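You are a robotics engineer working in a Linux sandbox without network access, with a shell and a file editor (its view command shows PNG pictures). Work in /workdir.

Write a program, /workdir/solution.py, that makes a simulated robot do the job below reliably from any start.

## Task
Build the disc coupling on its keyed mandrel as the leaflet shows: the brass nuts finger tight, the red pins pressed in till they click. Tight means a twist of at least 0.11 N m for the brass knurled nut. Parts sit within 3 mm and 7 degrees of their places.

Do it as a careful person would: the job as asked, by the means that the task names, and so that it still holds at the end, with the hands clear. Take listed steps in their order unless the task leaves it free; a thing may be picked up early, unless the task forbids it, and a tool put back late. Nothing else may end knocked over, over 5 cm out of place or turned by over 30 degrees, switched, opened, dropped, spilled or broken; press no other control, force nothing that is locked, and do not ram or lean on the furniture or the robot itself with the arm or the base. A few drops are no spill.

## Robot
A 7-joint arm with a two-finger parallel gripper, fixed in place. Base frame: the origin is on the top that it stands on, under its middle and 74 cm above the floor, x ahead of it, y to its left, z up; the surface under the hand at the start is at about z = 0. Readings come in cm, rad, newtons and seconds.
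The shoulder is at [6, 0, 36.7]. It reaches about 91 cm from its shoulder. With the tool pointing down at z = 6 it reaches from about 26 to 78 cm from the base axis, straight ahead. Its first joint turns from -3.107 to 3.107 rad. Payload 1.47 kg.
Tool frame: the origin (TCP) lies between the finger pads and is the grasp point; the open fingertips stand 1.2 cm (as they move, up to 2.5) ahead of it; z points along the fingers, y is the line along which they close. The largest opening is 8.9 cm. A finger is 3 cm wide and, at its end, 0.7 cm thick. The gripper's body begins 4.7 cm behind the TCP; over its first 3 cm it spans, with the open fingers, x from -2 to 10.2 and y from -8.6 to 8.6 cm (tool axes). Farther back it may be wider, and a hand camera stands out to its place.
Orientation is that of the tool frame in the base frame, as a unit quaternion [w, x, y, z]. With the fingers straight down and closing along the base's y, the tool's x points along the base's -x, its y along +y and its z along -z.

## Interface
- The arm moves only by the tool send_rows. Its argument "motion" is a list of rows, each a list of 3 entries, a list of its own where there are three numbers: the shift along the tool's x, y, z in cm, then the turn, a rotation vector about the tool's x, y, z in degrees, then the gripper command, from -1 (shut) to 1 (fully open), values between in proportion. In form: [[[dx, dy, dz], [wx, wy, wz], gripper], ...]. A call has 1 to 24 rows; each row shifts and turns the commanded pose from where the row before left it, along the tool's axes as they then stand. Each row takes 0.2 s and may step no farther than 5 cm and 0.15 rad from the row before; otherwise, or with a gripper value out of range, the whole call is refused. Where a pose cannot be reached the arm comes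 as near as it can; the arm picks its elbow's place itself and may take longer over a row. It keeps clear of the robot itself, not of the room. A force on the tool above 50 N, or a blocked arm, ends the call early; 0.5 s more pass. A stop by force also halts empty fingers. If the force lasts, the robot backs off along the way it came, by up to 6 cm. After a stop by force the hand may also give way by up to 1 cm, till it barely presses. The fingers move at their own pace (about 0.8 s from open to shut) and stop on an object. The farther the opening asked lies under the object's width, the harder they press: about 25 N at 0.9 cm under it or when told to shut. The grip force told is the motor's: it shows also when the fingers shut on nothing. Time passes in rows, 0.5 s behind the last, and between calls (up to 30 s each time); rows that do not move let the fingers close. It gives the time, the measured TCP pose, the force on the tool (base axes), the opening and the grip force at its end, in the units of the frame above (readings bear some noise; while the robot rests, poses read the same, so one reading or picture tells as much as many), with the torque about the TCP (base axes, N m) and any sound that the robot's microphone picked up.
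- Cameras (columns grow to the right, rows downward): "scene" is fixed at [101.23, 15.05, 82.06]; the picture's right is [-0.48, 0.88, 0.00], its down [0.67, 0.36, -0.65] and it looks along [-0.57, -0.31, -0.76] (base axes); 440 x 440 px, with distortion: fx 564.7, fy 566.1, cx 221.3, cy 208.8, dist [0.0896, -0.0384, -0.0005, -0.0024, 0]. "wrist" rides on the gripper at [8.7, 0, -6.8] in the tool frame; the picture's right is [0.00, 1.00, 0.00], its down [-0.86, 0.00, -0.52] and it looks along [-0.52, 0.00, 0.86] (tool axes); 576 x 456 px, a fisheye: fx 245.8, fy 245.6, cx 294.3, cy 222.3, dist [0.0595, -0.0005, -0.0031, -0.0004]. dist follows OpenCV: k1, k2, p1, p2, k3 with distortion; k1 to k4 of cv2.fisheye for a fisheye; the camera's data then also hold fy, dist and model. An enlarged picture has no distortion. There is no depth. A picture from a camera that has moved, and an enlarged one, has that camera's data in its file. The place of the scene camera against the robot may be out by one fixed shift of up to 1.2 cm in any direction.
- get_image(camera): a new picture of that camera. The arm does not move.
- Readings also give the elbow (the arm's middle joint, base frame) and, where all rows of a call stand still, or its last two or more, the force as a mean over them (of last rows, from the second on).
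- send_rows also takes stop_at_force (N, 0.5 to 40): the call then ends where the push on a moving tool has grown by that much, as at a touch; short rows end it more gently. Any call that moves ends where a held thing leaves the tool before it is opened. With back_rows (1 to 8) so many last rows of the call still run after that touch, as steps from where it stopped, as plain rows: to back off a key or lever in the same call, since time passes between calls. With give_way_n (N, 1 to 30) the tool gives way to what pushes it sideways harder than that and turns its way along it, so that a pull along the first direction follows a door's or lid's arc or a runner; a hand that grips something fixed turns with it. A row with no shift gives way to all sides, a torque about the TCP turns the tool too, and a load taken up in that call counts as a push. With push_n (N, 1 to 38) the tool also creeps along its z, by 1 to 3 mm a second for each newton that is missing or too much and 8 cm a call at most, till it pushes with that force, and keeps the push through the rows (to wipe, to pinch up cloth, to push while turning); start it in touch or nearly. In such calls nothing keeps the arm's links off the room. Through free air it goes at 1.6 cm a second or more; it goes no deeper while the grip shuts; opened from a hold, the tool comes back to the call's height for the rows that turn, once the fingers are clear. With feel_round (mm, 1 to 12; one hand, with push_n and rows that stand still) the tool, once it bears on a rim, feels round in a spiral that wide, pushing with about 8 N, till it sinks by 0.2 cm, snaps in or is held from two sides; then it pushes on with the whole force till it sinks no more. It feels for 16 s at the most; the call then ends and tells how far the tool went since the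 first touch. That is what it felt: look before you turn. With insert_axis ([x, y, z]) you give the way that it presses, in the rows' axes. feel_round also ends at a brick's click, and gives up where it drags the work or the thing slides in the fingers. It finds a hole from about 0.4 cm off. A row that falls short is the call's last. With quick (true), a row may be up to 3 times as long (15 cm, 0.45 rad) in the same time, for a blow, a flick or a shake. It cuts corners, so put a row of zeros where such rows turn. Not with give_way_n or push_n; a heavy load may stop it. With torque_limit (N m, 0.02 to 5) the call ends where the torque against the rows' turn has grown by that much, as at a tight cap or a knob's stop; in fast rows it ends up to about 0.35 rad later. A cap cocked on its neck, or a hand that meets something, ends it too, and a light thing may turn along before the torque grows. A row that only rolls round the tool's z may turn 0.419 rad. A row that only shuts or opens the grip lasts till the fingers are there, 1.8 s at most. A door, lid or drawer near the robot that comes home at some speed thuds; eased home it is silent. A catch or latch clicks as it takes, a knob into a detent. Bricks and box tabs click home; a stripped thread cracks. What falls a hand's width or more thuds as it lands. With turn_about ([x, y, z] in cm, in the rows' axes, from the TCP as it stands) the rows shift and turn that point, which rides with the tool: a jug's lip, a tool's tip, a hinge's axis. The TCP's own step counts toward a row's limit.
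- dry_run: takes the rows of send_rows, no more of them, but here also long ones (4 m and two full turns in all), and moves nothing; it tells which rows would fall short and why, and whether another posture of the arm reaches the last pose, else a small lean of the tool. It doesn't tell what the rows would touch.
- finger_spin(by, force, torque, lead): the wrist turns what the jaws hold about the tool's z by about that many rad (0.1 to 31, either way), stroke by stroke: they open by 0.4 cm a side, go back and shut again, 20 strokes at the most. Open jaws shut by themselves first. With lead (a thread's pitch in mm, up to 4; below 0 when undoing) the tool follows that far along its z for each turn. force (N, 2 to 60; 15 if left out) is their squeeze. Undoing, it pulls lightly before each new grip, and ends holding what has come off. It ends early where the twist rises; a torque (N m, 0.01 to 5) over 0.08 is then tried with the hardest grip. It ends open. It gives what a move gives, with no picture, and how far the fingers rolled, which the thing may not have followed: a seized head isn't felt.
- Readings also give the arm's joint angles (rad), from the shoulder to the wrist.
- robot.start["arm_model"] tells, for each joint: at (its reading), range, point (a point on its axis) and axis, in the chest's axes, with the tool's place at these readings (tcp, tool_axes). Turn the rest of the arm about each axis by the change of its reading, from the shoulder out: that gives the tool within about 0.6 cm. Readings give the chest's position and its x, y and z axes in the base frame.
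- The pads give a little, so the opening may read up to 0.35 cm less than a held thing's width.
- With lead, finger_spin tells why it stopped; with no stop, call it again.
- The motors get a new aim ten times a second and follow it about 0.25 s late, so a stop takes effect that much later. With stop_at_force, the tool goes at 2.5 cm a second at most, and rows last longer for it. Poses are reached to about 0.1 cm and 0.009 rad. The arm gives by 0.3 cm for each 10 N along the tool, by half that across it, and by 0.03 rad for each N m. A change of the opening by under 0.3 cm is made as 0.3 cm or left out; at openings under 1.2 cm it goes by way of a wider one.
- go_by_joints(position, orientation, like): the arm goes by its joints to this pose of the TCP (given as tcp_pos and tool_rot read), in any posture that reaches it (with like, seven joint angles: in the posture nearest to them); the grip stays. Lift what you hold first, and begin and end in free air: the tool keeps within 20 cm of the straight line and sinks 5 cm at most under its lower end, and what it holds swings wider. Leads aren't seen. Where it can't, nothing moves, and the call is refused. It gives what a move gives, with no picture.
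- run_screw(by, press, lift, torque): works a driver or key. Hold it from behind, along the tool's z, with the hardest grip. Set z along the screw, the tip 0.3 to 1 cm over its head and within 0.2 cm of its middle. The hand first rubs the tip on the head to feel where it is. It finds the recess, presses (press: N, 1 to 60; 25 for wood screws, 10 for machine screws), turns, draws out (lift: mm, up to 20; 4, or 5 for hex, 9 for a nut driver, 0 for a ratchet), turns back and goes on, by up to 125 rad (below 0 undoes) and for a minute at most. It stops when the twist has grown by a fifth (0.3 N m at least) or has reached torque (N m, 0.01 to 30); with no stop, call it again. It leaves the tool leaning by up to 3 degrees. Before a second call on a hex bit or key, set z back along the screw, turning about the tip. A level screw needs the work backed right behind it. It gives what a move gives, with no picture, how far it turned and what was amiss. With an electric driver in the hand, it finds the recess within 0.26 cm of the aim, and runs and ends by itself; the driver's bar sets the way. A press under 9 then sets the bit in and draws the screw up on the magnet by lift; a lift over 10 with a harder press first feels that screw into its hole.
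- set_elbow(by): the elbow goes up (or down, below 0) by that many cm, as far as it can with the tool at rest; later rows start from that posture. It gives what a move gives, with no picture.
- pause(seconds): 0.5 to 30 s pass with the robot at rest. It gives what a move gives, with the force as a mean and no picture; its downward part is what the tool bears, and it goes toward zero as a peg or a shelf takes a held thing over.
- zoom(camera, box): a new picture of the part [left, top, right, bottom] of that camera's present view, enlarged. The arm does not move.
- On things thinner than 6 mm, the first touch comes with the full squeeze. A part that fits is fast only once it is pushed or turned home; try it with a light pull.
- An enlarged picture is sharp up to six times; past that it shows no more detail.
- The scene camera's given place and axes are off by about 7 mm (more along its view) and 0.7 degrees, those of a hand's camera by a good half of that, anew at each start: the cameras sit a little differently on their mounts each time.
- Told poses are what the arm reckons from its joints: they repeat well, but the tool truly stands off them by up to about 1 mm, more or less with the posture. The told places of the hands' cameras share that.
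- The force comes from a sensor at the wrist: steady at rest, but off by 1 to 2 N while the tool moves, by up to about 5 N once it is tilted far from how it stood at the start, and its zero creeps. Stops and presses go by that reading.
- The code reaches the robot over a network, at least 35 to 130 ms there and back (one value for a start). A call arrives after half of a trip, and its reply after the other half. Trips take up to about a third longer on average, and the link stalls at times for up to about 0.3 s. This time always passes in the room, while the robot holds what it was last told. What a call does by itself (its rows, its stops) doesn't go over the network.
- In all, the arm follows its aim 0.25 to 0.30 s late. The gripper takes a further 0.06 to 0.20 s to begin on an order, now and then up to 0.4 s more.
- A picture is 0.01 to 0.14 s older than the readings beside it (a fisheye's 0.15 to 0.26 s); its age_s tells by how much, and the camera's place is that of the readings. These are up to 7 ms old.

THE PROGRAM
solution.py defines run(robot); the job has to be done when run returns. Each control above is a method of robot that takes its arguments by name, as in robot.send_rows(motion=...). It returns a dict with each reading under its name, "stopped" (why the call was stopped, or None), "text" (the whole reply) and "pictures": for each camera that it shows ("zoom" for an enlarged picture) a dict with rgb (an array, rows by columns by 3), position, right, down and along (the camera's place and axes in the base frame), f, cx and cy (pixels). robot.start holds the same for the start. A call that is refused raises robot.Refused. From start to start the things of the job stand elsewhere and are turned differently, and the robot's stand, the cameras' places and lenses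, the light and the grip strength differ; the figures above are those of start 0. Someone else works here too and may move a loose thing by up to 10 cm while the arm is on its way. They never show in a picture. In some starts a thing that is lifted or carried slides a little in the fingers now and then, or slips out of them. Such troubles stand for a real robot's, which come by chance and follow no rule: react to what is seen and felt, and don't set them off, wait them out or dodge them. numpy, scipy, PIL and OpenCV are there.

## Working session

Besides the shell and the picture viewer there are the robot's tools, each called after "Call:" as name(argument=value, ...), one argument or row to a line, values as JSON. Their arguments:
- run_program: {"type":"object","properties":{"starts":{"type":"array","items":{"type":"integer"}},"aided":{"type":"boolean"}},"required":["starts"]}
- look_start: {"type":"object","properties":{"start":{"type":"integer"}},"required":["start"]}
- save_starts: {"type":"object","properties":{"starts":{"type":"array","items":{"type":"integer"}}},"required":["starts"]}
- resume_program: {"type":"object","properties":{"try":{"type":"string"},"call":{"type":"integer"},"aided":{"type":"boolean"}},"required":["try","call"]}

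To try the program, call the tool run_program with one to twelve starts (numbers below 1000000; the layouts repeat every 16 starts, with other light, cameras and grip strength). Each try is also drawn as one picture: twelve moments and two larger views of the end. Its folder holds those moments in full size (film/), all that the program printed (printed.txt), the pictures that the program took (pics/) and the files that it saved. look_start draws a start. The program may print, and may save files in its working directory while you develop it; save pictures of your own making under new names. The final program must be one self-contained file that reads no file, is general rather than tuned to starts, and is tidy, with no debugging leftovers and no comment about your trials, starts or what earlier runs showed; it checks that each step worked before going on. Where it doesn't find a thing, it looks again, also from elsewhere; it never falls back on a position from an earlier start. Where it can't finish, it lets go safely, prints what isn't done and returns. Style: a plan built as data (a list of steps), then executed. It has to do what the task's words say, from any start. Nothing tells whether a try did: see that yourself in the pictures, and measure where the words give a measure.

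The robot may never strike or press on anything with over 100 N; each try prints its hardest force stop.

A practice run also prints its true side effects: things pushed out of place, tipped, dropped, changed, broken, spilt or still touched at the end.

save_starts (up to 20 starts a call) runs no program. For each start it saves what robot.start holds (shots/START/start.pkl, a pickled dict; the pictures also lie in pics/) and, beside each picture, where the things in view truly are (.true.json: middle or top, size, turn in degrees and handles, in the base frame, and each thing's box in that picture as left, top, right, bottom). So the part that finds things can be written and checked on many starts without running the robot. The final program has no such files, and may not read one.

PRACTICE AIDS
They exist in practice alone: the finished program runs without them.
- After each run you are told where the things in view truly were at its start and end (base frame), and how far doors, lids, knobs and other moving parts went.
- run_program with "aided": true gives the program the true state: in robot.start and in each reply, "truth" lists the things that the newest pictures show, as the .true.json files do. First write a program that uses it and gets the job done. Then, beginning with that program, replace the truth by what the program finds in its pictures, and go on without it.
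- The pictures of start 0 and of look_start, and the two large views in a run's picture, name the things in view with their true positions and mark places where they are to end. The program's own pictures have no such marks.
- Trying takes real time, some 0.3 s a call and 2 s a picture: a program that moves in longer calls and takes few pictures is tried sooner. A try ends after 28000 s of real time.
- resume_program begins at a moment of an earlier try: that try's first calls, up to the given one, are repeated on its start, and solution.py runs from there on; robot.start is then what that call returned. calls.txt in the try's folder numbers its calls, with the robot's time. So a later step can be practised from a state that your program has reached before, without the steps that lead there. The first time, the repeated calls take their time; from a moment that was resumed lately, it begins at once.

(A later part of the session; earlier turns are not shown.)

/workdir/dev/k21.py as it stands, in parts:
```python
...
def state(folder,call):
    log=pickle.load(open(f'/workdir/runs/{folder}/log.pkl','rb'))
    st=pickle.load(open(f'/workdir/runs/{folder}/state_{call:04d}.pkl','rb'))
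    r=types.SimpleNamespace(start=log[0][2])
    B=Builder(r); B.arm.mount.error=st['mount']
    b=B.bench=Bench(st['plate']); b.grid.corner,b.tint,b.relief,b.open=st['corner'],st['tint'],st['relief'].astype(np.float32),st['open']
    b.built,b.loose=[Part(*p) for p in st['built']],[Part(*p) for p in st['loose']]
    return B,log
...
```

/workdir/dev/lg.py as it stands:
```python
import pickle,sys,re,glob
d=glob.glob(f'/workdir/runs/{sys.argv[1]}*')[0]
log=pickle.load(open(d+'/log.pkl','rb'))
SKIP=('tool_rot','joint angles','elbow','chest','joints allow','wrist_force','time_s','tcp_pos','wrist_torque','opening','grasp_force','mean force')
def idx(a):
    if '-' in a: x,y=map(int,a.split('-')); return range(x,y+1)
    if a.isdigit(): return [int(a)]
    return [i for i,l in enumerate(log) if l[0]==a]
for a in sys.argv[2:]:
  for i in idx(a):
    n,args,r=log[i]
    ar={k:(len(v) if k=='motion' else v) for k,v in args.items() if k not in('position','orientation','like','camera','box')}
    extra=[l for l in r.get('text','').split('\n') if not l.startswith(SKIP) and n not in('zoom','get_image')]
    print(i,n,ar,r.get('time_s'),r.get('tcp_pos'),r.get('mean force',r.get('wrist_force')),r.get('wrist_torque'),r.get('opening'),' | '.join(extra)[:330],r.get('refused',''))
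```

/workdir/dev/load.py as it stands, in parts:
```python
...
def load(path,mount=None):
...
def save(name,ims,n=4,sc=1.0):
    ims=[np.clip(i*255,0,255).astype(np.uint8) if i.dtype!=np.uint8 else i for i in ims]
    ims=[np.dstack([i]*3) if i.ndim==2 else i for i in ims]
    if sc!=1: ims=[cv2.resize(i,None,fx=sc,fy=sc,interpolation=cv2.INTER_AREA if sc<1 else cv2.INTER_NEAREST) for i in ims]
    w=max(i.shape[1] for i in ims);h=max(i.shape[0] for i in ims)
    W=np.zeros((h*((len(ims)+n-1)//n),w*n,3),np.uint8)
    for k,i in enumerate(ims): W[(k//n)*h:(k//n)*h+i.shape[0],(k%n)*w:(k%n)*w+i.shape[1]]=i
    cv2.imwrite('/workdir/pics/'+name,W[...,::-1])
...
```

Call:
run_program(
  starts=[1,2,3,5],
  aided=true,
)

```text
start 1: the program ran to its end; ended at 468 s after 347 calls; force stops 0; side effects: none; picture: runs/016_start1/film.png
truly, at the start (base frame, cm): studded hub middle [32.5, -49.4, 2.5], turned 148.0 degrees; bushed flex ring middle [21.4, -66.1, 0.7], turned -47.0 degrees; drilled hub middle [10.5, -44.5, 1.4], turned -121.0 degrees; spacer bush middle [8.2, -32.5, 0.5], turned 69.0 degrees; spacer bush middle [23.6, -36.6, 0.5], turned -132.0 degrees; spacer bush middle [26.6, -56.8, 0.5], turned 15.0 degrees; brass knurled nut middle [33.7, -36.2, 0.8], turned 47.0 degrees; red drive pin middle [11.8, -29.8, 0.7], turned -123.0 degrees; brass knurled nut middle [38.2, -40.8, 0.8], turned -30.0 degrees; red drive pin middle [5.5, -57.0, 0.7], turned -51.0 degrees; brass knurled nut middle [12.8, -63.6, 0.8], turned 4.0 degrees; red drive pin middle [19.8, -33.7, 0.7], turned -127.0 degrees; pin block middle [4.0, -29.2, 1.2], turned 135.0 degrees
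truly, at the end (base frame, cm): studded hub middle [42.9, -47.3, 3.7], turned 126.0 degrees; bushed flex ring middle [20.8, -64.0, 0.7], turned -46.0 degrees; drilled hub middle [9.8, -43.4, 1.4], turned -107.0 degrees; spacer bush middle [0.5, -53.4, 0.7], turned -24.0 degrees; spacer bush middle [24.1, -42.0, 1.5], turned -159.0 degrees; spacer bush middle [8.0, -56.2, 0.7], turned 9.0 degrees; brass knurled nut middle [20.6, -46.5, 1.8], turned -105.0 degrees; red drive pin middle [27.9, -29.3, 0.7], turned 112.0 degrees; brass knurled nut middle [41.2, -40.4, 0.8], turned 46.0 degrees; red drive pin middle [8.5, -61.5, 0.7], turned -140.0 degrees; brass knurled nut middle [18.0, -48.7, 0.8], turned 83.0 degrees; red drive pin middle [19.8, -33.7, 0.7], turned -127.0 degrees; pin block middle [4.0, -29.2, 1.2], turned 135.0 degrees; nut block middle [38.0, -63.1, 0.5], turned 135.0 degrees; leaflet middle [-0.2, -71.9, 13.3], turned 141.0 degrees; cylinder barrel middle [45.4, -70.6, 3.2], turned 135.0 degrees
drop studded hub 1 [ 32.8 -48.4   9.5]
None
drop flex ring 1 [ 21.2 -65.9   9.6]
None
drop drilled hub 1 [ 11.2 -44.9   9.4]
None
drop red pin 1 [ 26.5 -29.8   7.1]
None
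setback red pin the fingers did not close on the red pin
drop spacer bush 2 [  2.  -50.1   6.7]
None
drop spacer bush 3 [ 23.8 -42.1   9.6]
None
drop brass nut 2 [ 15.6 -55.5   6.7]
None
drop brass nut 3 [ 20.6 -46.5   9.6]
None
studded hub [42.9, -47.3, 3.7] [8.6, 7.7, 4.9]
bushed flex ring [20.8, -64.0, 0.7] [8.4, 9.4, 1.3]
drilled hub [9.8, -43.4, 1.4] [8.6, 7.7, 2.8]
spacer bush [0.5, -53.4, 0.7] [1.4, 1.4, 1.0]
spacer bush [24.1, -42.0, 1.5] [1.4, 1.4, 1.0]
spacer bush [8.0, -56.2, 0.7] [1.4, 1.4, 1.0]
brass knurled nut [33.7, -36.2, 0.8] [1.6, 1.6, 1.6]
red drive pin [27.9, -29.3, 0.7] [1.4, 1.4, 3.2]
brass knurled nut [41.2, -40.4, 0.8] [1.6, 1.6, 1.6]
red drive pin [8.5, -61.5, 0.7] [1.4, 1.4, 3.2]
brass knurled nut [18.0, -48.7, 0.8] [1.6, 1.6, 1.6]
red drive pin [19.8, -33.7, 0.7] [1.4, 1.4, 3.2]
brass knurled nut [33.7, -36.2, 2.0] [1.6, 1.6, 1.6]
brass knurled nut [33.6, -36.1, 7.3] [1.6, 1.6, 1.6]
brass knurled nut [27.8, -42.0, 11.2] [1.6, 1.6, 1.6]
brass knurled nut [20.6, -46.5, 15.4] [1.6, 1.6, 1.6]
brass knurled nut [20.5, -46.5, 10.5] [1.6, 1.6, 1.6]
brass knurled nut [20.6, -46.5, 10.5] [1.6, 1.6, 1.6]
brass knurled nut [20.6, -46.5, 1.8] [1.6, 1.6, 1.6]
cpu 40.8 calls 348

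start 2: the program ran to its end; ended at 431 s after 335 calls; force stops 0; side effects: none; picture: runs/016_start2/film.png
truly, at the start (base frame, cm): studded hub middle [43.8, -28.0, 2.5], turned 48.0 degrees; bushed flex ring middle [39.1, -47.8, 0.7], turned -23.0 degrees; drilled hub middle [27.7, -14.1, 1.4], turned -140.0 degrees; spacer bush middle [47.0, -19.5, 0.5], turned 64.0 degrees; spacer bush middle [24.9, -27.9, 0.5], turned -75.0 degrees; spacer bush middle [33.0, -18.3, 0.5], turned -111.0 degrees; brass knurled nut middle [23.0, -39.7, 0.8], turned -128.0 degrees; red drive pin middle [43.0, -6.9, 0.7], turned 125.0 degrees; brass knurled nut middle [63.9, -34.1, 0.8], turned -142.0 degrees; red drive pin middle [30.2, -40.0, 0.7], turned -64.0 degrees; brass knurled nut middle [32.5, -31.0, 0.8], turned 148.0 degrees; red drive pin middle [24.1, -23.4, 0.7], turned 57.0 degrees; pin block middle [18.2, -8.0, 1.2], turned 135.0 degrees
truly, at the end (base frame, cm): studded hub middle [43.0, -33.7, 2.4], turned 49.0 degrees; bushed flex ring middle [37.3, -45.2, 0.7], turned -24.0 degrees; drilled hub middle [27.5, -13.7, 1.4], turned -141.0 degrees; spacer bush middle [42.8, -14.8, 0.5], turned -125.0 degrees; spacer bush middle [56.0, -15.7, 0.5], turned -59.0 degrees; spacer bush middle [33.0, -18.3, 0.5], turned -111.0 degrees; brass knurled nut middle [23.4, -41.3, 0.8], turned -135.0 degrees; red drive pin middle [42.4, -7.4, 0.7], turned -135.0 degrees; brass knurled nut middle [35.5, -34.6, 0.8], turned -76.0 degrees; red drive pin middle [30.2, -40.0, 0.7], turned -64.0 degrees; brass knurled nut middle [21.2, -32.2, 0.8], turned -93.0 degrees; red drive pin middle [34.5, -20.5, 1.7], turned -164.0 degrees; pin block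 middle [18.2, -8.0, 1.2], turned 135.0 degrees; nut block middle [52.3, -42.1, 0.5], turned 137.0 degrees; leaflet middle [16.0, -53.2, 13.3], turned 139.0 degrees; cylinder barrel middle [59.6, -49.3, 3.2], turned 135.0 degrees
drop studded hub 1 [ 44.5 -28.7   9.5]
None
drop flex ring 1 [ 39.2 -47.7   9.5]
None
drop drilled hub 1 [ 28.3 -14.7   9.4]
None
drop red pin 1 [41.9 -6.7  7.2]
None
drop red pin 2 [ 34.  -18.8  10.3]
None
setback brass nut the brass nut has slipped out of the fingers
setback spacer bush the hand met something over the spacer bush
drop brass nut 2 [ 24.1 -32.2   6.7]
None
drop spacer bush 3 [ 39.1 -21.    9.6]
None
drop brass nut 3 [ 34.8 -25.3   9.6]
None
studded hub [43.0, -33.7, 2.4] [8.6, 7.7, 4.9]
bushed flex ring [37.3, -45.2, 0.7] [8.4, 9.4, 1.3]
drilled hub [27.5, -13.7, 1.4] [8.6, 7.7, 2.8]
spacer bush [42.8, -14.8, 0.5] [1.4, 1.4, 1.0]
spacer bush [56.0, -15.7, 0.5] [1.4, 1.4, 1.0]
spacer bush [33.0, -18.3, 0.5] [1.4, 1.4, 1.0]
brass knurled nut [23.4, -41.3, 0.8] [1.6, 1.6, 1.6]
red drive pin [42.4, -7.4, 0.7] [1.4, 1.4, 3.2]
brass knurled nut [34.8, -25.4, 10.4] [1.6, 1.6, 1.6]
red drive pin [30.2, -40.0, 0.7] [1.4, 1.4, 3.2]
brass knurled nut [21.2, -32.2, 0.8] [1.6, 1.6, 1.6]
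red drive pin [34.5, -20.5, 1.7] [1.4, 1.4, 3.2]
brass knurled nut [36.6, -38.7, 0.8] [1.6, 1.6, 1.6]
brass knurled nut [35.5, -34.6, 0.8] [1.6, 1.6, 1.6]
cpu 34.7 calls 336

start 3: the program ran to its end; ended at 455 s after 345 calls; force stops 0; side effects: none; picture: runs/016_start3/film.png
truly, at the start (base frame, cm): studded hub middle [55.7, -22.3, 2.5], turned 141.0 degrees; bushed flex ring middle [40.5, -41.4, 0.7], turned -121.0 degrees; drilled hub middle [43.7, -7.0, 1.4], turned -101.0 degrees; spacer bush middle [27.8, -5.3, 0.5], turned 170.0 degrees; spacer bush middle [34.7, -22.3, 0.5], turned 138.0 degrees; spacer bush middle [33.6, 1.1, 0.5], turned 162.0 degrees; brass knurled nut middle [28.4, -12.0, 0.8], turned -27.0 degrees; red drive pin middle [39.4, -29.0, 0.7], turned -65.0 degrees; brass knurled nut middle [30.6, -31.4, 0.8], turned 17.0 degrees; red drive pin middle [26.0, -17.5, 0.7], turned 57.0 degrees; brass knurled nut middle [65.3, -40.5, 0.8], turned 90.0 degrees; red drive pin middle [19.4, -17.8, 0.7], turned -8.0 degrees
truly, at the end (base frame, cm): studded hub middle [64.6, -25.7, 2.5], turned 132.0 degrees; bushed flex ring middle [36.8, -39.1, 0.7], turned -121.0 degrees; drilled hub middle [43.9, -7.7, 1.4], turned -100.0 degrees; spacer bush middle [43.0, -17.8, 1.7], turned -60.0 degrees; spacer bush middle [56.3, -1.7, 0.5], turned -88.0 degrees; spacer bush middle [47.9, 3.7, 0.5], turned 173.0 degrees; brass knurled nut middle [37.5, -20.7, 1.8], turned -143.0 degrees; red drive pin middle [37.2, -17.7, 1.7], turned 111.0 degrees; brass knurled nut middle [48.0, -32.4, 0.8], turned 167.0 degrees; red drive pin middle [26.0, -17.5, 0.7], turned 57.0 degrees; brass knurled nut middle [34.6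, -35.1, 0.8], turned 145.0 degrees; red drive pin middle [50.8, -10.8, 1.6], turned -34.0 degrees; pin block middle [21.7, -4.4, 1.2], turned 135.0 degrees; nut block middle [55.7, -38.4, 0.5], turned 135.0 degrees; leaflet middle [16.3, -43.3, 13.3], turned 138.0 degrees; cylinder barrel middle [63.1, -45.8, 3.2], turned 135.0 degrees
drop studded hub 1 [ 56.2 -21.7   9.6]
None
drop flex ring 1 [ 40.4 -41.3   9.5]
None
drop drilled hub 1 [44.4 -7.1  9.5]
None
drop red pin 1 [ 52.5 -10.1   7.7]
None
drop red pin 2 [ 35.7 -18.3  10.2]
None
drop brass nut 2 [ 31.  -32.5   6.7]
None
drop spacer bush 2 [43.6  4.4  6.7]
None
drop spacer bush 3 [ 42.  -17.7   9.7]
None
drop brass nut 3 [ 38.4 -21.8   9.6]
None
studded hub [64.6, -25.7, 2.5] [8.6, 7.7, 4.9]
bushed flex ring [36.8, -39.1, 0.7] [8.4, 9.4, 1.3]
drilled hub [43.9, -7.7, 1.4] [8.6, 7.7, 2.8]
spacer bush [43.0, -17.8, 1.7] [1.4, 1.4, 1.0]
spacer bush [56.3, -1.7, 0.5] [1.4, 1.4, 1.0]
spacer bush [47.9, 3.7, 0.5] [1.4, 1.4, 1.0]
brass knurled nut [38.3, -21.8, 10.4] [1.6, 1.6, 1.6]
red drive pin [37.2, -17.7, 1.7] [1.4, 1.4, 3.2]
brass knurled nut [48.0, -32.4, 0.8] [1.6, 1.6, 1.6]
red drive pin [26.0, -17.5, 0.7] [1.4, 1.4, 3.2]
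brass knurled nut [34.6, -35.1, 0.8] [1.6, 1.6, 1.6]
red drive pin [50.8, -10.8, 1.6] [1.4, 1.4, 3.2]
brass knurled nut [37.5, -20.7, 1.8] [1.6, 1.6, 1.6]
cpu 37.1 calls 346

start 5: the program ran to its end; ended at 429 s after 320 calls; force stops 0; side effects: none; picture: runs/016_start5/film.png
truly, at the start (base frame, cm): studded hub middle [64.7, -21.2, 2.5], turned 13.0 degrees; bushed flex ring middle [44.8, -38.7, 0.7], turned 149.0 degrees; drilled hub middle [31.2, -16.7, 1.4], turned -11.0 degrees; spacer bush middle [53.5, -16.8, 0.5], turned 166.0 degrees; spacer bush middle [43.2, -25.2, 0.5], turned 87.0 degrees; spacer bush middle [27.1, -25.7, 0.5], turned -66.0 degrees; brass knurled nut middle [50.4, -24.5, 0.8], turned -5.0 degrees; red drive pin middle [53.6, -30.1, 0.7], turned -71.0 degrees; brass knurled nut middle [55.0, -3.7, 0.8], turned 83.0 degrees; red drive pin middle [35.1, 8.7, 0.7], turned -160.0 degrees; brass knurled nut middle [36.1, -26.4, 0.8], turned -149.0 degrees; red drive pin middle [19.4, 10.4, 0.7], turned -101.0 degrees; leaflet middle [22.7, -47.1, 13.3], turned 133.0 degrees; pin block middle [25.2, -0.9, 1.2], turned 135.0 degrees
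truly, at the end (base frame, cm): studded hub middle [71.4, -25.6, 2.5], turned -4.0 degrees; bushed flex ring middle [41.1, -38.8, 0.7], turned 149.0 degrees; drilled hub middle [32.7, -15.7, 1.4], turned -4.0 degrees; spacer bush middle [51.3, -14.6, 0.7], turned 93.0 degrees; spacer bush middle [36.6, -36.9, 0.5], turned 95.0 degrees; spacer bush middle [59.0, -10.5, 0.7], turned -111.0 degrees; brass knurled nut middle [57.9, -20.8, 0.8], turned -5.0 degrees; red drive pin middle [47.1, 0.7, 0.7], turned 168.0 degrees; brass knurled nut middle [55.0, -3.7, 0.8], turned 83.0 degrees; red drive pin middle [35.1, 8.7, 0.7], turned -160.0 degrees; brass knurled nut middle [42.4, -32.3, 0.8], turned 83.0 degrees; red drive pin middle [48.9, -11.4, 0.7], turned 92.0 degrees; pin block middle [25.2, -0.9, 1.2], turned 135.0 degrees; nut block middle [59.2, -34.8, 0.5], turned 135.0 degrees; cylinder barrel middle [66.6, -42.3, 3.2], turned 135.0 degrees; leaflet middle [22.7, -47.1, 13.3], turned 133.0 degrees
truly, parts that move: teal mailer left inner wall turns from 90 (shut) to 0 (open) degrees: 0 at the start, 0 to 0 on the way, 0 at the end; teal mailer left wall top turns from 90 (shut) to 0 (open) degrees: 0 at the start, 0 to 0 on the way, 0 at the end
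drop flex ring 1 [ 44.8 -38.8   9.5]
None
drop studded hub 1 [ 64.9 -22.    9.6]
None
drop drilled hub 1 [ 31.4 -15.7   9.5]
None
drop red pin 1 [47.3  2.3  7.2]
None
drop red pin 2 [ 42.6 -12.1   9.9]
None
drop spacer bush 2 [ 33.5 -33.8   6.7]
None
drop spacer bush 3 [ 46.1 -13.9   9.6]
None
setback brass nut the brass nut is not where it was
drop brass nut 2 [ 51.6 -27.9   6.6]
None
setback spacer bush the fingers did not close on the spacer bush
studded hub [71.4, -25.6, 2.5] [8.6, 7.7, 4.9]
bushed flex ring [41.1, -38.8, 0.7] [8.4, 9.4, 1.3]
drilled hub [32.7, -15.7, 1.4] [8.6, 7.7, 2.8]
spacer bush [51.3, -14.6, 0.7] [1.4, 1.4, 1.0]
spacer bush [36.6, -36.9, 0.5] [1.4, 1.4, 1.0]
spacer bush [59.0, -10.5, 0.7] [1.4, 1.4, 1.0]
brass knurled nut [57.9, -20.8, 0.8] [1.6, 1.6, 1.6]
red drive pin [47.1, 0.7, 0.7] [1.4, 1.4, 3.2]
brass knurled nut [55.0, -3.7, 0.8] [1.6, 1.6, 1.6]
red drive pin [35.1, 8.7, 0.7] [1.4, 1.4, 3.2]
brass knurled nut [42.4, -32.3, 0.8] [1.6, 1.6, 1.6]
red drive pin [48.9, -11.4, 0.7] [1.4, 1.4, 3.2]
cpu 36.9 calls 321
```

```bash
cd /workdir/dev; cat > k25.py <<'EOF'
from k21 import *
def fallen(s):
    folder=f'016_start{s}'
    calls=sorted(int(f[-8:-4]) for f in glob.glob(f'/workdir/runs/{folder}/state_*.pkl'))
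    B,log=state(folder,calls[-1])
    _,shots,_,_=load('/workdir/runs/'+folder,B.arm.mount)
    scan=[z for z in shots if calls[1]<z.index<=calls[2]]; near=[z for z in shots if z.index>calls[2]]
    T={}
    for z in scan+near:
        t=z.truth or []
        for th in (t.get('things',[]) if isinstance(t,dict) else t):
            if any(k in th['name'] for k in ('spacer','knurled','drive pin','hub','flex')): T[th['name'],tuple(np.round(th['centre']))]=th
    return B,scan,near,list(T.values())
if __name__=='__main__':
  ims=[]
  for s in (1,2,3,5):
    B,scan,near,T=fallen(s)
    print(s,[(t['name'].split()[-1],t['tilt'],t['centre'][2]) for t in T if t['tilt']>3 or t['foot_top_z'][0]>.3])
    ims+=[near[-1].rgb, [z for z in scan if z.kind=='zoom'][0 if s>1 else 4].rgb]
  save('a.png',ims,4,.7)
EOF
python k25.py
```

```text
1 [('hub', 62, 3.7), ('bush', 90, 0.7), ('bush', 0, 1.5), ('bush', 90, 0.7), ('nut', 0, 1.8), ('pin', 90, 0.7), ('nut', 90, 0.8), ('pin', 90, 0.7), ('nut', 90, 0.8), ('pin', 90, 0.7)]
2 [('hub', 62, 2.4), ('bush', 180, 0.5), ('pin', 90, 0.7), ('nut', 90, 0.8), ('pin', 90, 0.7), ('nut', 90, 0.8), ('pin', 90, 1.7)]
3 [('bush', 90, 1.7), ('nut', 90, 1.8), ('pin', 90, 1.7), ('nut', 90, 0.8), ('pin', 90, 0.7), ('nut', 180, 0.8), ('pin', 180, 1.6)]
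5 [('bush', 90, 0.7), ('bush', 90, 0.7), ('pin', 90, 0.7), ('pin', 90, 0.7), ('nut', 180, 0.8), ('pin', 90, 0.7)]
```

View /workdir/pics/a.png

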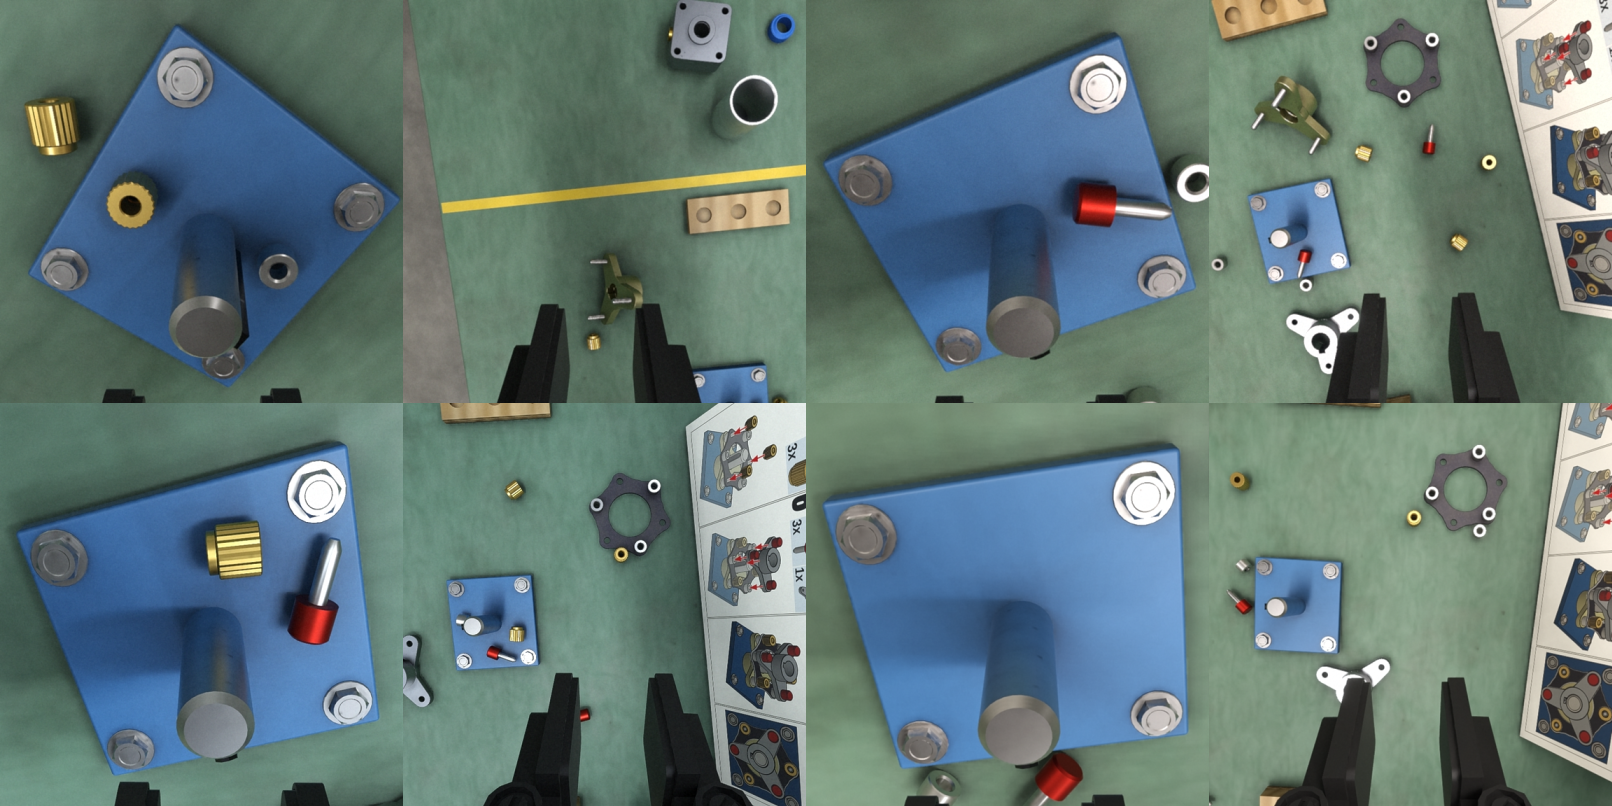

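```bash
cd /workdir/dev; python - <<'EOF'
import pickle
for s,idx in ((6,(508,521,551,555,560,596)),(14,(471,514,519,528)),(0,(512,576)),(11,(473,515))):
    log=pickle.load(open(f'/workdir/runs/015_start{s}/log.pkl','rb'))
    for i in idx:
        t=log[i][2]['truth']; t=t.get('things',t) if isinstance(t,dict) else t
        print(s,i,[(th['centre'],th['tilt'],th['foot_top_z']) for th in t if 'drive pin' in th['name'] and th['centre'][2]>6.8],[(th['tilt'],th['yaw']) for th in t if 'drilled' in th['name'] or 'studded' in th['name']])
EOF
python lg.py 015_start6 503-506 546-549 | cut -c1-150;python lg.py 015_start14 509-512 | cut -c1-150
```

```text
6 508 [([22.6, 54.1, 8.1], 0, [6.5, 9.7])] [(0, 46.0), (0, 46.0)]
6 521 [([22.6, 54.1, 8.1], 0, [6.5, 9.7])] [(0, 46.0), (0, 46.0)]
6 551 [([27.2, 58.8, 8.1], 4, [6.4, 9.7])] [(0, 46.0), (0, 46.0)]
6 555 [([27.2, 58.8, 8.1], 4, [6.4, 9.7])] [(0, 46.0), (0, 46.0)]
6 560 [([27.2, 58.8, 8.1], 4, [6.4, 9.7])] [(0, 46.0), (0, 46.0)]
6 596 [([27.2, 58.8, 8.1], 4, [6.4, 9.7])] [(0, 46.0), (0, 46.0)]
14 471 [([43.4, -24.1, 7.8], 1, [6.1, 9.4])] [(0, 131.0), (0, 132.0)]
14 514 [([41.4, -30.5, 8.1], 8, [6.3, 9.8])] [(0, 131.0), (0, 131.0)]
14 519 [([41.4, -30.5, 8.1], 8, [6.3, 9.8])] [(0, 131.0), (0, 131.0)]
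14 528 [([41.4, -30.5, 8.1], 8, [6.3, 9.8])] [(0, 131.0), (0, 131.0)]
0 512 [([50.6, -17.5, 7.6], 1, [6.0, 9.2])] [(0, 176.0), (0, 175.0)]
0 576 [([44.0, -16.9, 7.6], 0, [6.0, 9.2])] [(0, 176.0), (0, 176.0)]
11 473 [([43.3, -17.0, 7.7], 1, [6.0, 9.3])] [(0, 134.0), (0, 134.0)]
11 515 [([41.4, -23.3, 7.6], 1, [5.9, 9.2])] [(0, 134.0), (0, 134.0)]
503 send_rows {'motion': 2} 1253.3 [20.66, 53.98, 11.16] [0.2, -0.3, -0.2] [0.06, -0.01, 0.02] 1.36  
504 send_rows {'motion': 11, 'stop_at_force': 9} 1256.1 [20.61, 54.03, 10.21] [-0.4, -2.8, 5.3] [-0.05, -0.06, -0.04] 1.36  
505 send_rows {'motion': 1} 1257.7 [20.6, 54.02, 10.21] [0.26, -0.34, 0.11] [0.05, 0.01, 0.01] 1.96  
506 send_rows {'motion': 5} 1259.3 [20.56, 53.93, 14.04] [0.1, -0.3, -0.5] [0.05, -0.05, 0.01] 1.96  
546 send_rows {'motion': 2} 1312.1 [27.38, 59.31, 12.2] [0.0, -0.5, -0.1] [0.08, -0.04, -0.01] 1.4  
547 send_rows {'motion': 12, 'stop_at_force': 9} 1315.1 [27.39, 59.35, 11.1] [-0.5, -2.0, 4.5] [-0.04, -0.01, 0.0] 1.4  
548 send_rows {'motion': 1} 1316.5 [27.38, 59.33, 11.09] [0.08, -0.51, 0.19] [0.06, -0.01, 0.0] 1.96  
549 send_rows {'motion': 4} 1317.9 [27.43, 59.3, 13.95] [0.1, -0.5, -0.2] [0.07, -0.03, -0.01] 1.96  
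509 send_rows {'motion': 2} 1148.4 [42.29, -32.65, 10.64] [-0.8, 0.8, 1.5] [-0.22, -0.19, -0.05] 1.35  
510 send_rows {'motion': 11, 'stop_at_force': 9} 1151.1 [42.35, -32.75, 9.67] [-1.1, -0.9, 6.3] [-0.16, -0.16, -0.04] 1.35  
511 send_rows {'motion': 1} 1152.5 [42.35, -32.75, 9.66] [-1.11, 0.53, 1.81] [-0.18, -0.22, -0.09] 1.95  
512 send_rows {'motion': 5} 1154.1 [42.32, -32.72, 13.97] [-0.7, 0.5, 1.2] [-0.15, -0.15, -0.06] 1.95  
```

```bash
cd /workdir; wc -l src/*; cat dev/mk.sh; cat src/a_geometry.py src/b_shapes.py
```

```text
   99 src/a_geometry.py
  260 src/b_shapes.py
  271 src/c_vision.py
  184 src/d_arm.py
  321 src/e_bench.py
  284 src/f_plan.py
  235 src/g_scout.py
  321 src/h_builder.py
   46 src/i_plan.py
 2021 total
#!/bin/sh
cd /workdir && cat src/[a-z]_*.py dev/harness.py $1 > solution.py && python -c "import solution" && rm -rf __pycache__
"""Builds the disc coupling on its keyed mandrel.

The hand camera surveys the bench and is calibrated on the mandrel's plate.  Each part is
then located by fitting its known outline to enlarged pictures: on the bench, in the
fingers, and again once it is in place.  Lengths are in cm, angles in rad, and a pose is a
4 x 4 matrix.
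"""
import re
from collections import Counter, namedtuple
from contextlib import suppress
from functools import lru_cache
from itertools import chain, islice, permutations, product

import cv2
import numpy as np
from scipy.spatial.transform import Rotation

DEG = np.pi / 180
THIRD = 2 * np.pi / 3
UP = np.array([0.0, 0.0, 1.0])


class Setback(Exception):
    """An action did not work out; the step may be tried again."""


# ---------------------------------------------------------------- geometry

def frame(position=(0, 0, 0), rotation=np.eye(3)):
    pose = np.eye(4)
    pose[:3, :3], pose[:3, 3] = rotation, position
    return pose


def shift(x=0.0, y=0.0, z=0.0):
    return frame((x, y, z))


def turn(x=0.0, y=0.0, z=0.0):
    return frame(rotation=Rotation.from_rotvec([x, y, z]).as_matrix())


def twist(step):
    """The pose for three shifts followed by a rotation vector."""
    return frame(step[:3], Rotation.from_rotvec(step[3:]).as_matrix())


def untwist(pose):
    return np.concatenate([pose[:3, 3], Rotation.from_matrix(pose[:3, :3]).as_rotvec()])


def inverse(pose):
    return frame(-pose[:3, 3] @ pose[:3, :3], pose[:3, :3].T)


def between(first, second, share):
    return first @ twist(share * untwist(inverse(first) @ second))


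def apply(pose, points):
    return np.asarray(points, float) @ pose[:3, :3].T + pose[:3, 3]


def raised(pose, height):
    return shift(z=height) @ pose


def yaw_of(pose):
    return np.arctan2(pose[1, 0], pose[0, 0])


def levelled(pose):
    """The pose stood upright on the bench."""
    return shift(*pose[:2, 3]) @ turn(z=yaw_of(pose))


def wrap(angle, period=2 * np.pi):
    return (angle + period / 2) % period - period / 2


def polar(radius, angle):
    return radius * np.cos(angle), radius * np.sin(angle)


def gap(first, second):
    """Horizontal distance between two poses."""
    return float(np.hypot(*(first[:2, 3] - second[:2, 3])))


def lean_between(first, second):
    """Angle between the z axes of two poses."""
    return float(np.arccos(np.clip(first[:3, 2] @ second[:3, 2], -1, 1)))


def hand_down(heading, tilt=0.0):
    """Fingers down with the camera towards `heading`; a positive tilt lifts the camera."""
    return turn(z=heading) @ turn(x=np.pi) @ turn(y=tilt)


# ---------------------------------------------------------------- shapes of things

BOLT_CIRCLE = 3.8
PLATE_TOP, MANDREL_TOP = 1.0, 7.4
HUB_HEIGHT, FLANGE, STUD_TOP = 2.8, 0.9, 4.9
BUSH_HEIGHT, NUT_HEIGHT, RING_THICKNESS, RING_HEIGHT = 1.0, 1.6, 0.3, 1.3
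PIN_SHANK, PIN_LENGTH = 2.0, 3.2
STAND_TOP, COLUMN_RADIUS, COLUMN_TOP, TALLEST = 10.0, 6.5, 42.0, 27.5
KEY_SIDE = [k * THIRD for k in range(3)]
STUD_SIDE = [np.pi + k * THIRD for k in range(3)]


def disc(radius, cx=0.0, cy=0.0):
    return lambda x, y: np.hypot(x - cx, y - cy) - radius


def slab(x0, x1, y0, y1):
    return lambda x, y: np.maximum(np.maximum(x0 - x, x - x1), np.maximum(y0 - y, y - y1))


def arm_half_width(x):
    return 1.0 + 0.124 * (BOLT_CIRCLE - x)


def spider(first_arm):
    """Signed distance to a hub's three-armed flange."""
    def distance(x, y):
        radius = np.hypot(x, y)
        along, across = polar(radius, wrap(np.arctan2(y, x) - first_arm, THIRD))
        arm = np.where(along < BOLT_CIRCLE, abs(across) - arm_half_width(along),
                       np.hypot(along - BOLT_CIRCLE, across) - 0.98)
        return np.minimum(arm, radius - 1.9)
    return distance


def ring_radius(angle):
    return np.interp(abs(wrap(angle, np.pi / 3)) / DEG, [0, 3, 6, 9, 12, 15, 18, 21, 24, 30],
                     [4.7, 4.67, 4.57, 4.42, 4.23, 4.1, 4.01, 3.93, 3.89, 3.88])


def ring_blank(x, y):
    radius = np.hypot(x, y)
    return np.maximum(radius - ring_radius(np.arctan2(y, x)), 2.4 - radius)


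def curve(points):
    """Edge samples (point and tangent) midway between successive points."""
    points = np.asarray(points, float)
    steps = np.diff(points, axis=0)
    return np.hstack([points[:-1] + steps / 2, steps / np.linalg.norm(steps, axis=1)[:, None]])


def line(start, end, count):
    return curve(np.linspace(start, end, count + 1))


def arc(radius, z, count, centre=(0, 0), start=0.0, end=2 * np.pi):
    angle = start + (end - start) * (np.arange(count) + 0.5) / count
    x, y = polar(radius, angle)
    return np.column_stack([x + centre[0], y + centre[1], np.full(count, z),
                            -np.sin(angle), np.cos(angle), np.zeros(count)])


def moved(pose, edges):
    return np.hstack([apply(pose, edges[:, :3]), edges[:, 3:] @ pose[:3, :3].T])


def spider_edges(arms, z):
    one = np.vstack([arc(0.98, z, 12, (BOLT_CIRCLE, 0), -1.35, 1.35)]
                    + [line((1.7, side * arm_half_width(1.7), z), (BOLT_CIRCLE, side, z), 9)
                       for side in (-1, 1)])
    return np.vstack([moved(turn(z=angle), one) for angle in arms])


class Shape:
    """Upright prisms (outline, bottom, top) with the edges that pictures show of them.

    `rims` are fixed edges; `barrels` (x, y, radius, bottom, top) are cylinders whose
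    outline depends on where the camera is.
    """

    def __init__(self, solids, rims=(), barrels=(), extent=5.3):
        self.solids, self.barrels, self.extent = solids, barrels, extent
        self.rims = np.vstack(rims) if len(rims) else np.zeros((0, 6))
        self._skin = None

    def edges(self, eye):
        found = [self.rims]
        for x, y, radius, bottom, top in self.barrels:
            towards = np.arctan2(eye[1] - y, eye[0] - x)
            spread = np.arccos(min(1.0, radius / max(np.hypot(eye[0] - x, eye[1] - y), 1e-6)))
            for side in (-1, 1):
                dx, dy = polar(radius, towards + side * spread)
                found.append(line((x + dx, y + dy, bottom), (x + dx, y + dy, top),
                                  int(np.clip(7 * (top - bottom), 4, 14))))
        return np.vstack(found)

    def hides(self, points, eye, margin):
        """Which points the shape, grown by `margin`, hides from the eye (all in its frame)."""
        rays = eye - points
        rise = np.where(abs(rays[:, 2]) < 1e-6, 1e-6, rays[:, 2])
        hidden = np.zeros(len(points), bool)
        for outline, bottom, top in self.solids:
            ends = np.array([bottom - margin - points[:, 2], top + margin - points[:, 2]]) / rise
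            near, far = np.clip(np.sort(ends, axis=0), 0, 1)
            along = near[:, None] + (far - near)[:, None] * np.linspace(0, 1, 24) ** 1.6
            distance = outline(points[:, :1] + along * rays[:, :1],
                               points[:, 1:2] + along * rays[:, 1:2])
            hidden |= (far > near) & (distance.min(axis=1) < margin)
        return hidden

    def covers(self, point, margin):
        """Whether a point lies over or under the shape, grown by `margin`."""
        return any(outline(point[0], point[1]) < margin for outline, _, _ in self.solids)

    @property
    def skin(self):
        """Points that cover the surface."""
        if self._skin is None:
            x, y = np.meshgrid(*[np.arange(-self.extent, self.extent, 0.14)] * 2)
            points = []
            for outline, bottom, top in self.solids:
                distance = outline(x, y)
                for z in np.linspace(bottom, top, int((top - bottom) / 0.14) + 2):
                    keep = (distance < 0.06) & ((distance > -0.1) | (z in (bottom, top)))
                    points.append(np.column_stack([x[keep], y[keep], np.full(keep.sum(), z)]))
            self._skin = np.vstack(points)
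        return self._skin


def make_mandrel():
    corners = [(4.8, -5.2), (4.8, 5.2), (-4.8, 5.2), (-4.8, -5.2)]
    bolts = list(product((-3.7, 3.7), (-4.1, 4.1)))
    sides = [line((*corners[k - 1], PLATE_TOP), (*corners[k], PLATE_TOP), 30)[1:-1]
             for k in range(4)]
    return Shape(
        [(slab(-4.8, 4.8, -5.2, 5.2), 0, PLATE_TOP), (disc(1.0), PLATE_TOP, MANDREL_TOP - 0.27),
         (disc(0.8), PLATE_TOP, MANDREL_TOP),
         (slab(0, 1.3, -0.3, 0.3), PLATE_TOP, MANDREL_TOP - 0.3)]
        + [(disc(0.62, *bolt), PLATE_TOP, PLATE_TOP + 0.7) for bolt in bolts],
        sides + [arc(0.88, PLATE_TOP + 0.13, 20, bolt) for bolt in bolts]
        + [arc(0.8, MANDREL_TOP, 32), arc(1.0, MANDREL_TOP - 0.27, 32)])


def make_studded_hub():
    studs = [polar(BOLT_CIRCLE, angle) for angle in STUD_SIDE]
    return Shape(
        [(disc(1.9), 0, HUB_HEIGHT), (spider(np.pi), HUB_HEIGHT - FLANGE, HUB_HEIGHT)]
        + [(disc(0.3, *stud), HUB_HEIGHT, STUD_TOP - 0.1) for stud in studs],
        [spider_edges(STUD_SIDE, HUB_HEIGHT), arc(1.03, HUB_HEIGHT, 30, start=0.45, end=5.83)]
        + [arc(1.91, HUB_HEIGHT, 4, start=a - 0.25, end=a + 0.25) for a in KEY_SIDE]
        + [arc(0.205, STUD_TOP, 10, stud) for stud in studs],
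        [(*stud, 0.3, HUB_HEIGHT + 0.3, STUD_TOP - 0.2) for stud in studs])


def make_drilled_hub():
    return Shape(
        [(disc(1.9), 0, HUB_HEIGHT), (spider(0), 0, FLANGE)],
        [spider_edges(KEY_SIDE, FLANGE), arc(1.03, HUB_HEIGHT, 30, start=0.45, end=5.83),
         arc(1.89, HUB_HEIGHT, 48)]
        + [arc(0.33, FLANGE, 14, polar(BOLT_CIRCLE, angle)) for angle in KEY_SIDE],
        [(0, 0, 1.9, FLANGE + 0.3, HUB_HEIGHT - 0.1)])


def make_ring():
    bushes = [polar(BOLT_CIRCLE, angle) for angle in KEY_SIDE]
    angle = np.linspace(0, 2 * np.pi, 121)
    outline = curve(np.column_stack([*polar(ring_radius(angle), angle), np.zeros(121)]))
    return Shape(
        [(ring_blank, 0, RING_THICKNESS)]
        + [(disc(0.7, *bush), 0, RING_HEIGHT) for bush in bushes],
        [moved(shift(z=z), edges) for z in (0, RING_THICKNESS)
         for edges in (outline, arc(2.4, 0, 44))]
        + [arc(0.335, RING_THICKNESS, 14, polar(BOLT_CIRCLE, a)) for a in STUD_SIDE]
        + [arc(0.67, RING_HEIGHT, 24, bush) for bush in bushes]
        + [arc(0.4, RING_HEIGHT, 12, bush) for bush in bushes])


def make_spacer():
    return Shape([(disc(0.7), 0, BUSH_HEIGHT)],
                 [arc(0.672, BUSH_HEIGHT, 40), arc(0.39, BUSH_HEIGHT, 20), arc(0.695, 0.03, 28),
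                  arc(0.39, 0, 20)],
                 [(0, 0, 0.7, 0.1, BUSH_HEIGHT - 0.1)], extent=0.9)


def make_nut():
    """The knurled end is up, the plain skirt down."""
    return Shape([(disc(0.78), 0.3, NUT_HEIGHT - 0.05), (disc(0.7), 0, NUT_HEIGHT)],
                 [arc(0.735, NUT_HEIGHT, 40), arc(0.375, NUT_HEIGHT, 20), arc(0.66, 0, 28),
                  arc(0.375, 0, 20)],
                 [(0, 0, 0.78, 0.4, NUT_HEIGHT - 0.1)], extent=0.9)


def make_pin():
    """The tip is at the origin and the head is up."""
    return Shape([(disc(0.3), 0.35, PIN_SHANK), (disc(0.7), PIN_SHANK, PIN_LENGTH - 0.1),
                  (disc(0.6), PIN_SHANK, PIN_LENGTH), (disc(0.17), 0, 0.35)],
                 [arc(0.7, PIN_SHANK, 40), arc(0.7, PIN_LENGTH - 0.1, 28),
                  arc(0.6, PIN_LENGTH, 28), arc(0.17, 0, 12)],
                 [(0, 0, 0.3, 0.4, PIN_SHANK - 0.05),
                  (0, 0, 0.7, PIN_SHANK + 0.05, PIN_LENGTH - 0.15)], extent=0.8)


def make_block(height):
    corners = [(2, -5.8, height), (2, 5.8, height), (-2, 5.8, height), (-2, -5.8, height)]
    return Shape([(slab(-2, 2, -5.8, 5.8), 0, height)],
                 [line(corners[k - 1], corners[k], 36 if k % 2 else 14) for k in range(4)],
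                 extent=6.3)


SHAPES = {"nut block": make_block(1.0), "pin block": make_block(2.4),
          "mandrel": make_mandrel(), "studded hub": make_studded_hub(),
          "drilled hub": make_drilled_hub(), "flex ring": make_ring(),
          "spacer bush": make_spacer(), "brass nut": make_nut(), "red pin": make_pin()}

STAND = Shape([(slab(-16, 13.6, -13, 22), 6, STAND_TOP)], extent=22.5)
MAX_OPENING, FINGER_HALF_WIDTH = 8.9, 1.52


def tip_depth(opening):
    """How far the fingertips stand ahead of the TCP."""
    return float(np.interp(opening, [0, 1.5, 2.2, 3, 4, 5.5, 6.8, 7.5, 8.9],
                           [2.4, 2.48, 2.5, 2.47, 2.4, 2.16, 1.89, 1.71, 1.2]))


def hand_boxes(opening):
    """Boxes (x0, x1, y0, y1, z0, z1) in the tool frame: eight of the fingers, then the rest."""
    tip, half = tip_depth(opening), opening / 2
    finger = [(FINGER_HALF_WIDTH, 0, 0.7, 4, 0), (1.05, 0.7, 1.35, 4, 0.9),
              (1.45, 0.3, 2.2, 6.5, 3.7), (1.0, 2.2, min(5.3, 8.7 - half), 9, 5.4)]
    boxes = [(-wide, wide, *sorted((side * (half + inner), side * (half + outer))),
              tip - back, tip - front)
             for wide, inner, outer, back, front in finger for side in (-1, 1)]
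    return boxes + [(-2.3, 3.0, -5.1, 5.1, -9, -4.7), (-3.8, 3.8, -5, 5, -22, -9),
                    (-5.6, -3.2, -1.8, 1.8, -12, -8.3), (7.6, 11, -1.6, 1.6, -10, -6.6),
                    (3.8, 7.6, -0.6, 0.6, -12.5, -9)]


def hand_shape(opening):
    return Shape([(slab(*box[:4]), *box[4:]) for box in hand_boxes(opening)[:9]])


@lru_cache
def hand_points(opening):
    """Points on the surface of the fingers, and on that of the rest of the hand."""
    clouds = []
    for index, box in enumerate(hand_boxes(opening)):
        spacing = 0.3 if index < 4 else 1.0
        axes = [np.linspace(low, high, int((high - low) / spacing) + 2)
                for low, high in zip(box[::2], box[1::2])]
        points = np.stack(np.meshgrid(*axes), axis=-1).reshape(-1, 3)
        clouds.append(points[((points == box[::2]) | (points == box[1::2])).any(axis=1)])
    return np.vstack(clouds[:4]), np.vstack(clouds[4:])


def hand_cloud(opening):
    fingers, rest = hand_points(round(opening, 1))
    return np.vstack([fingers[::7], rest])
```

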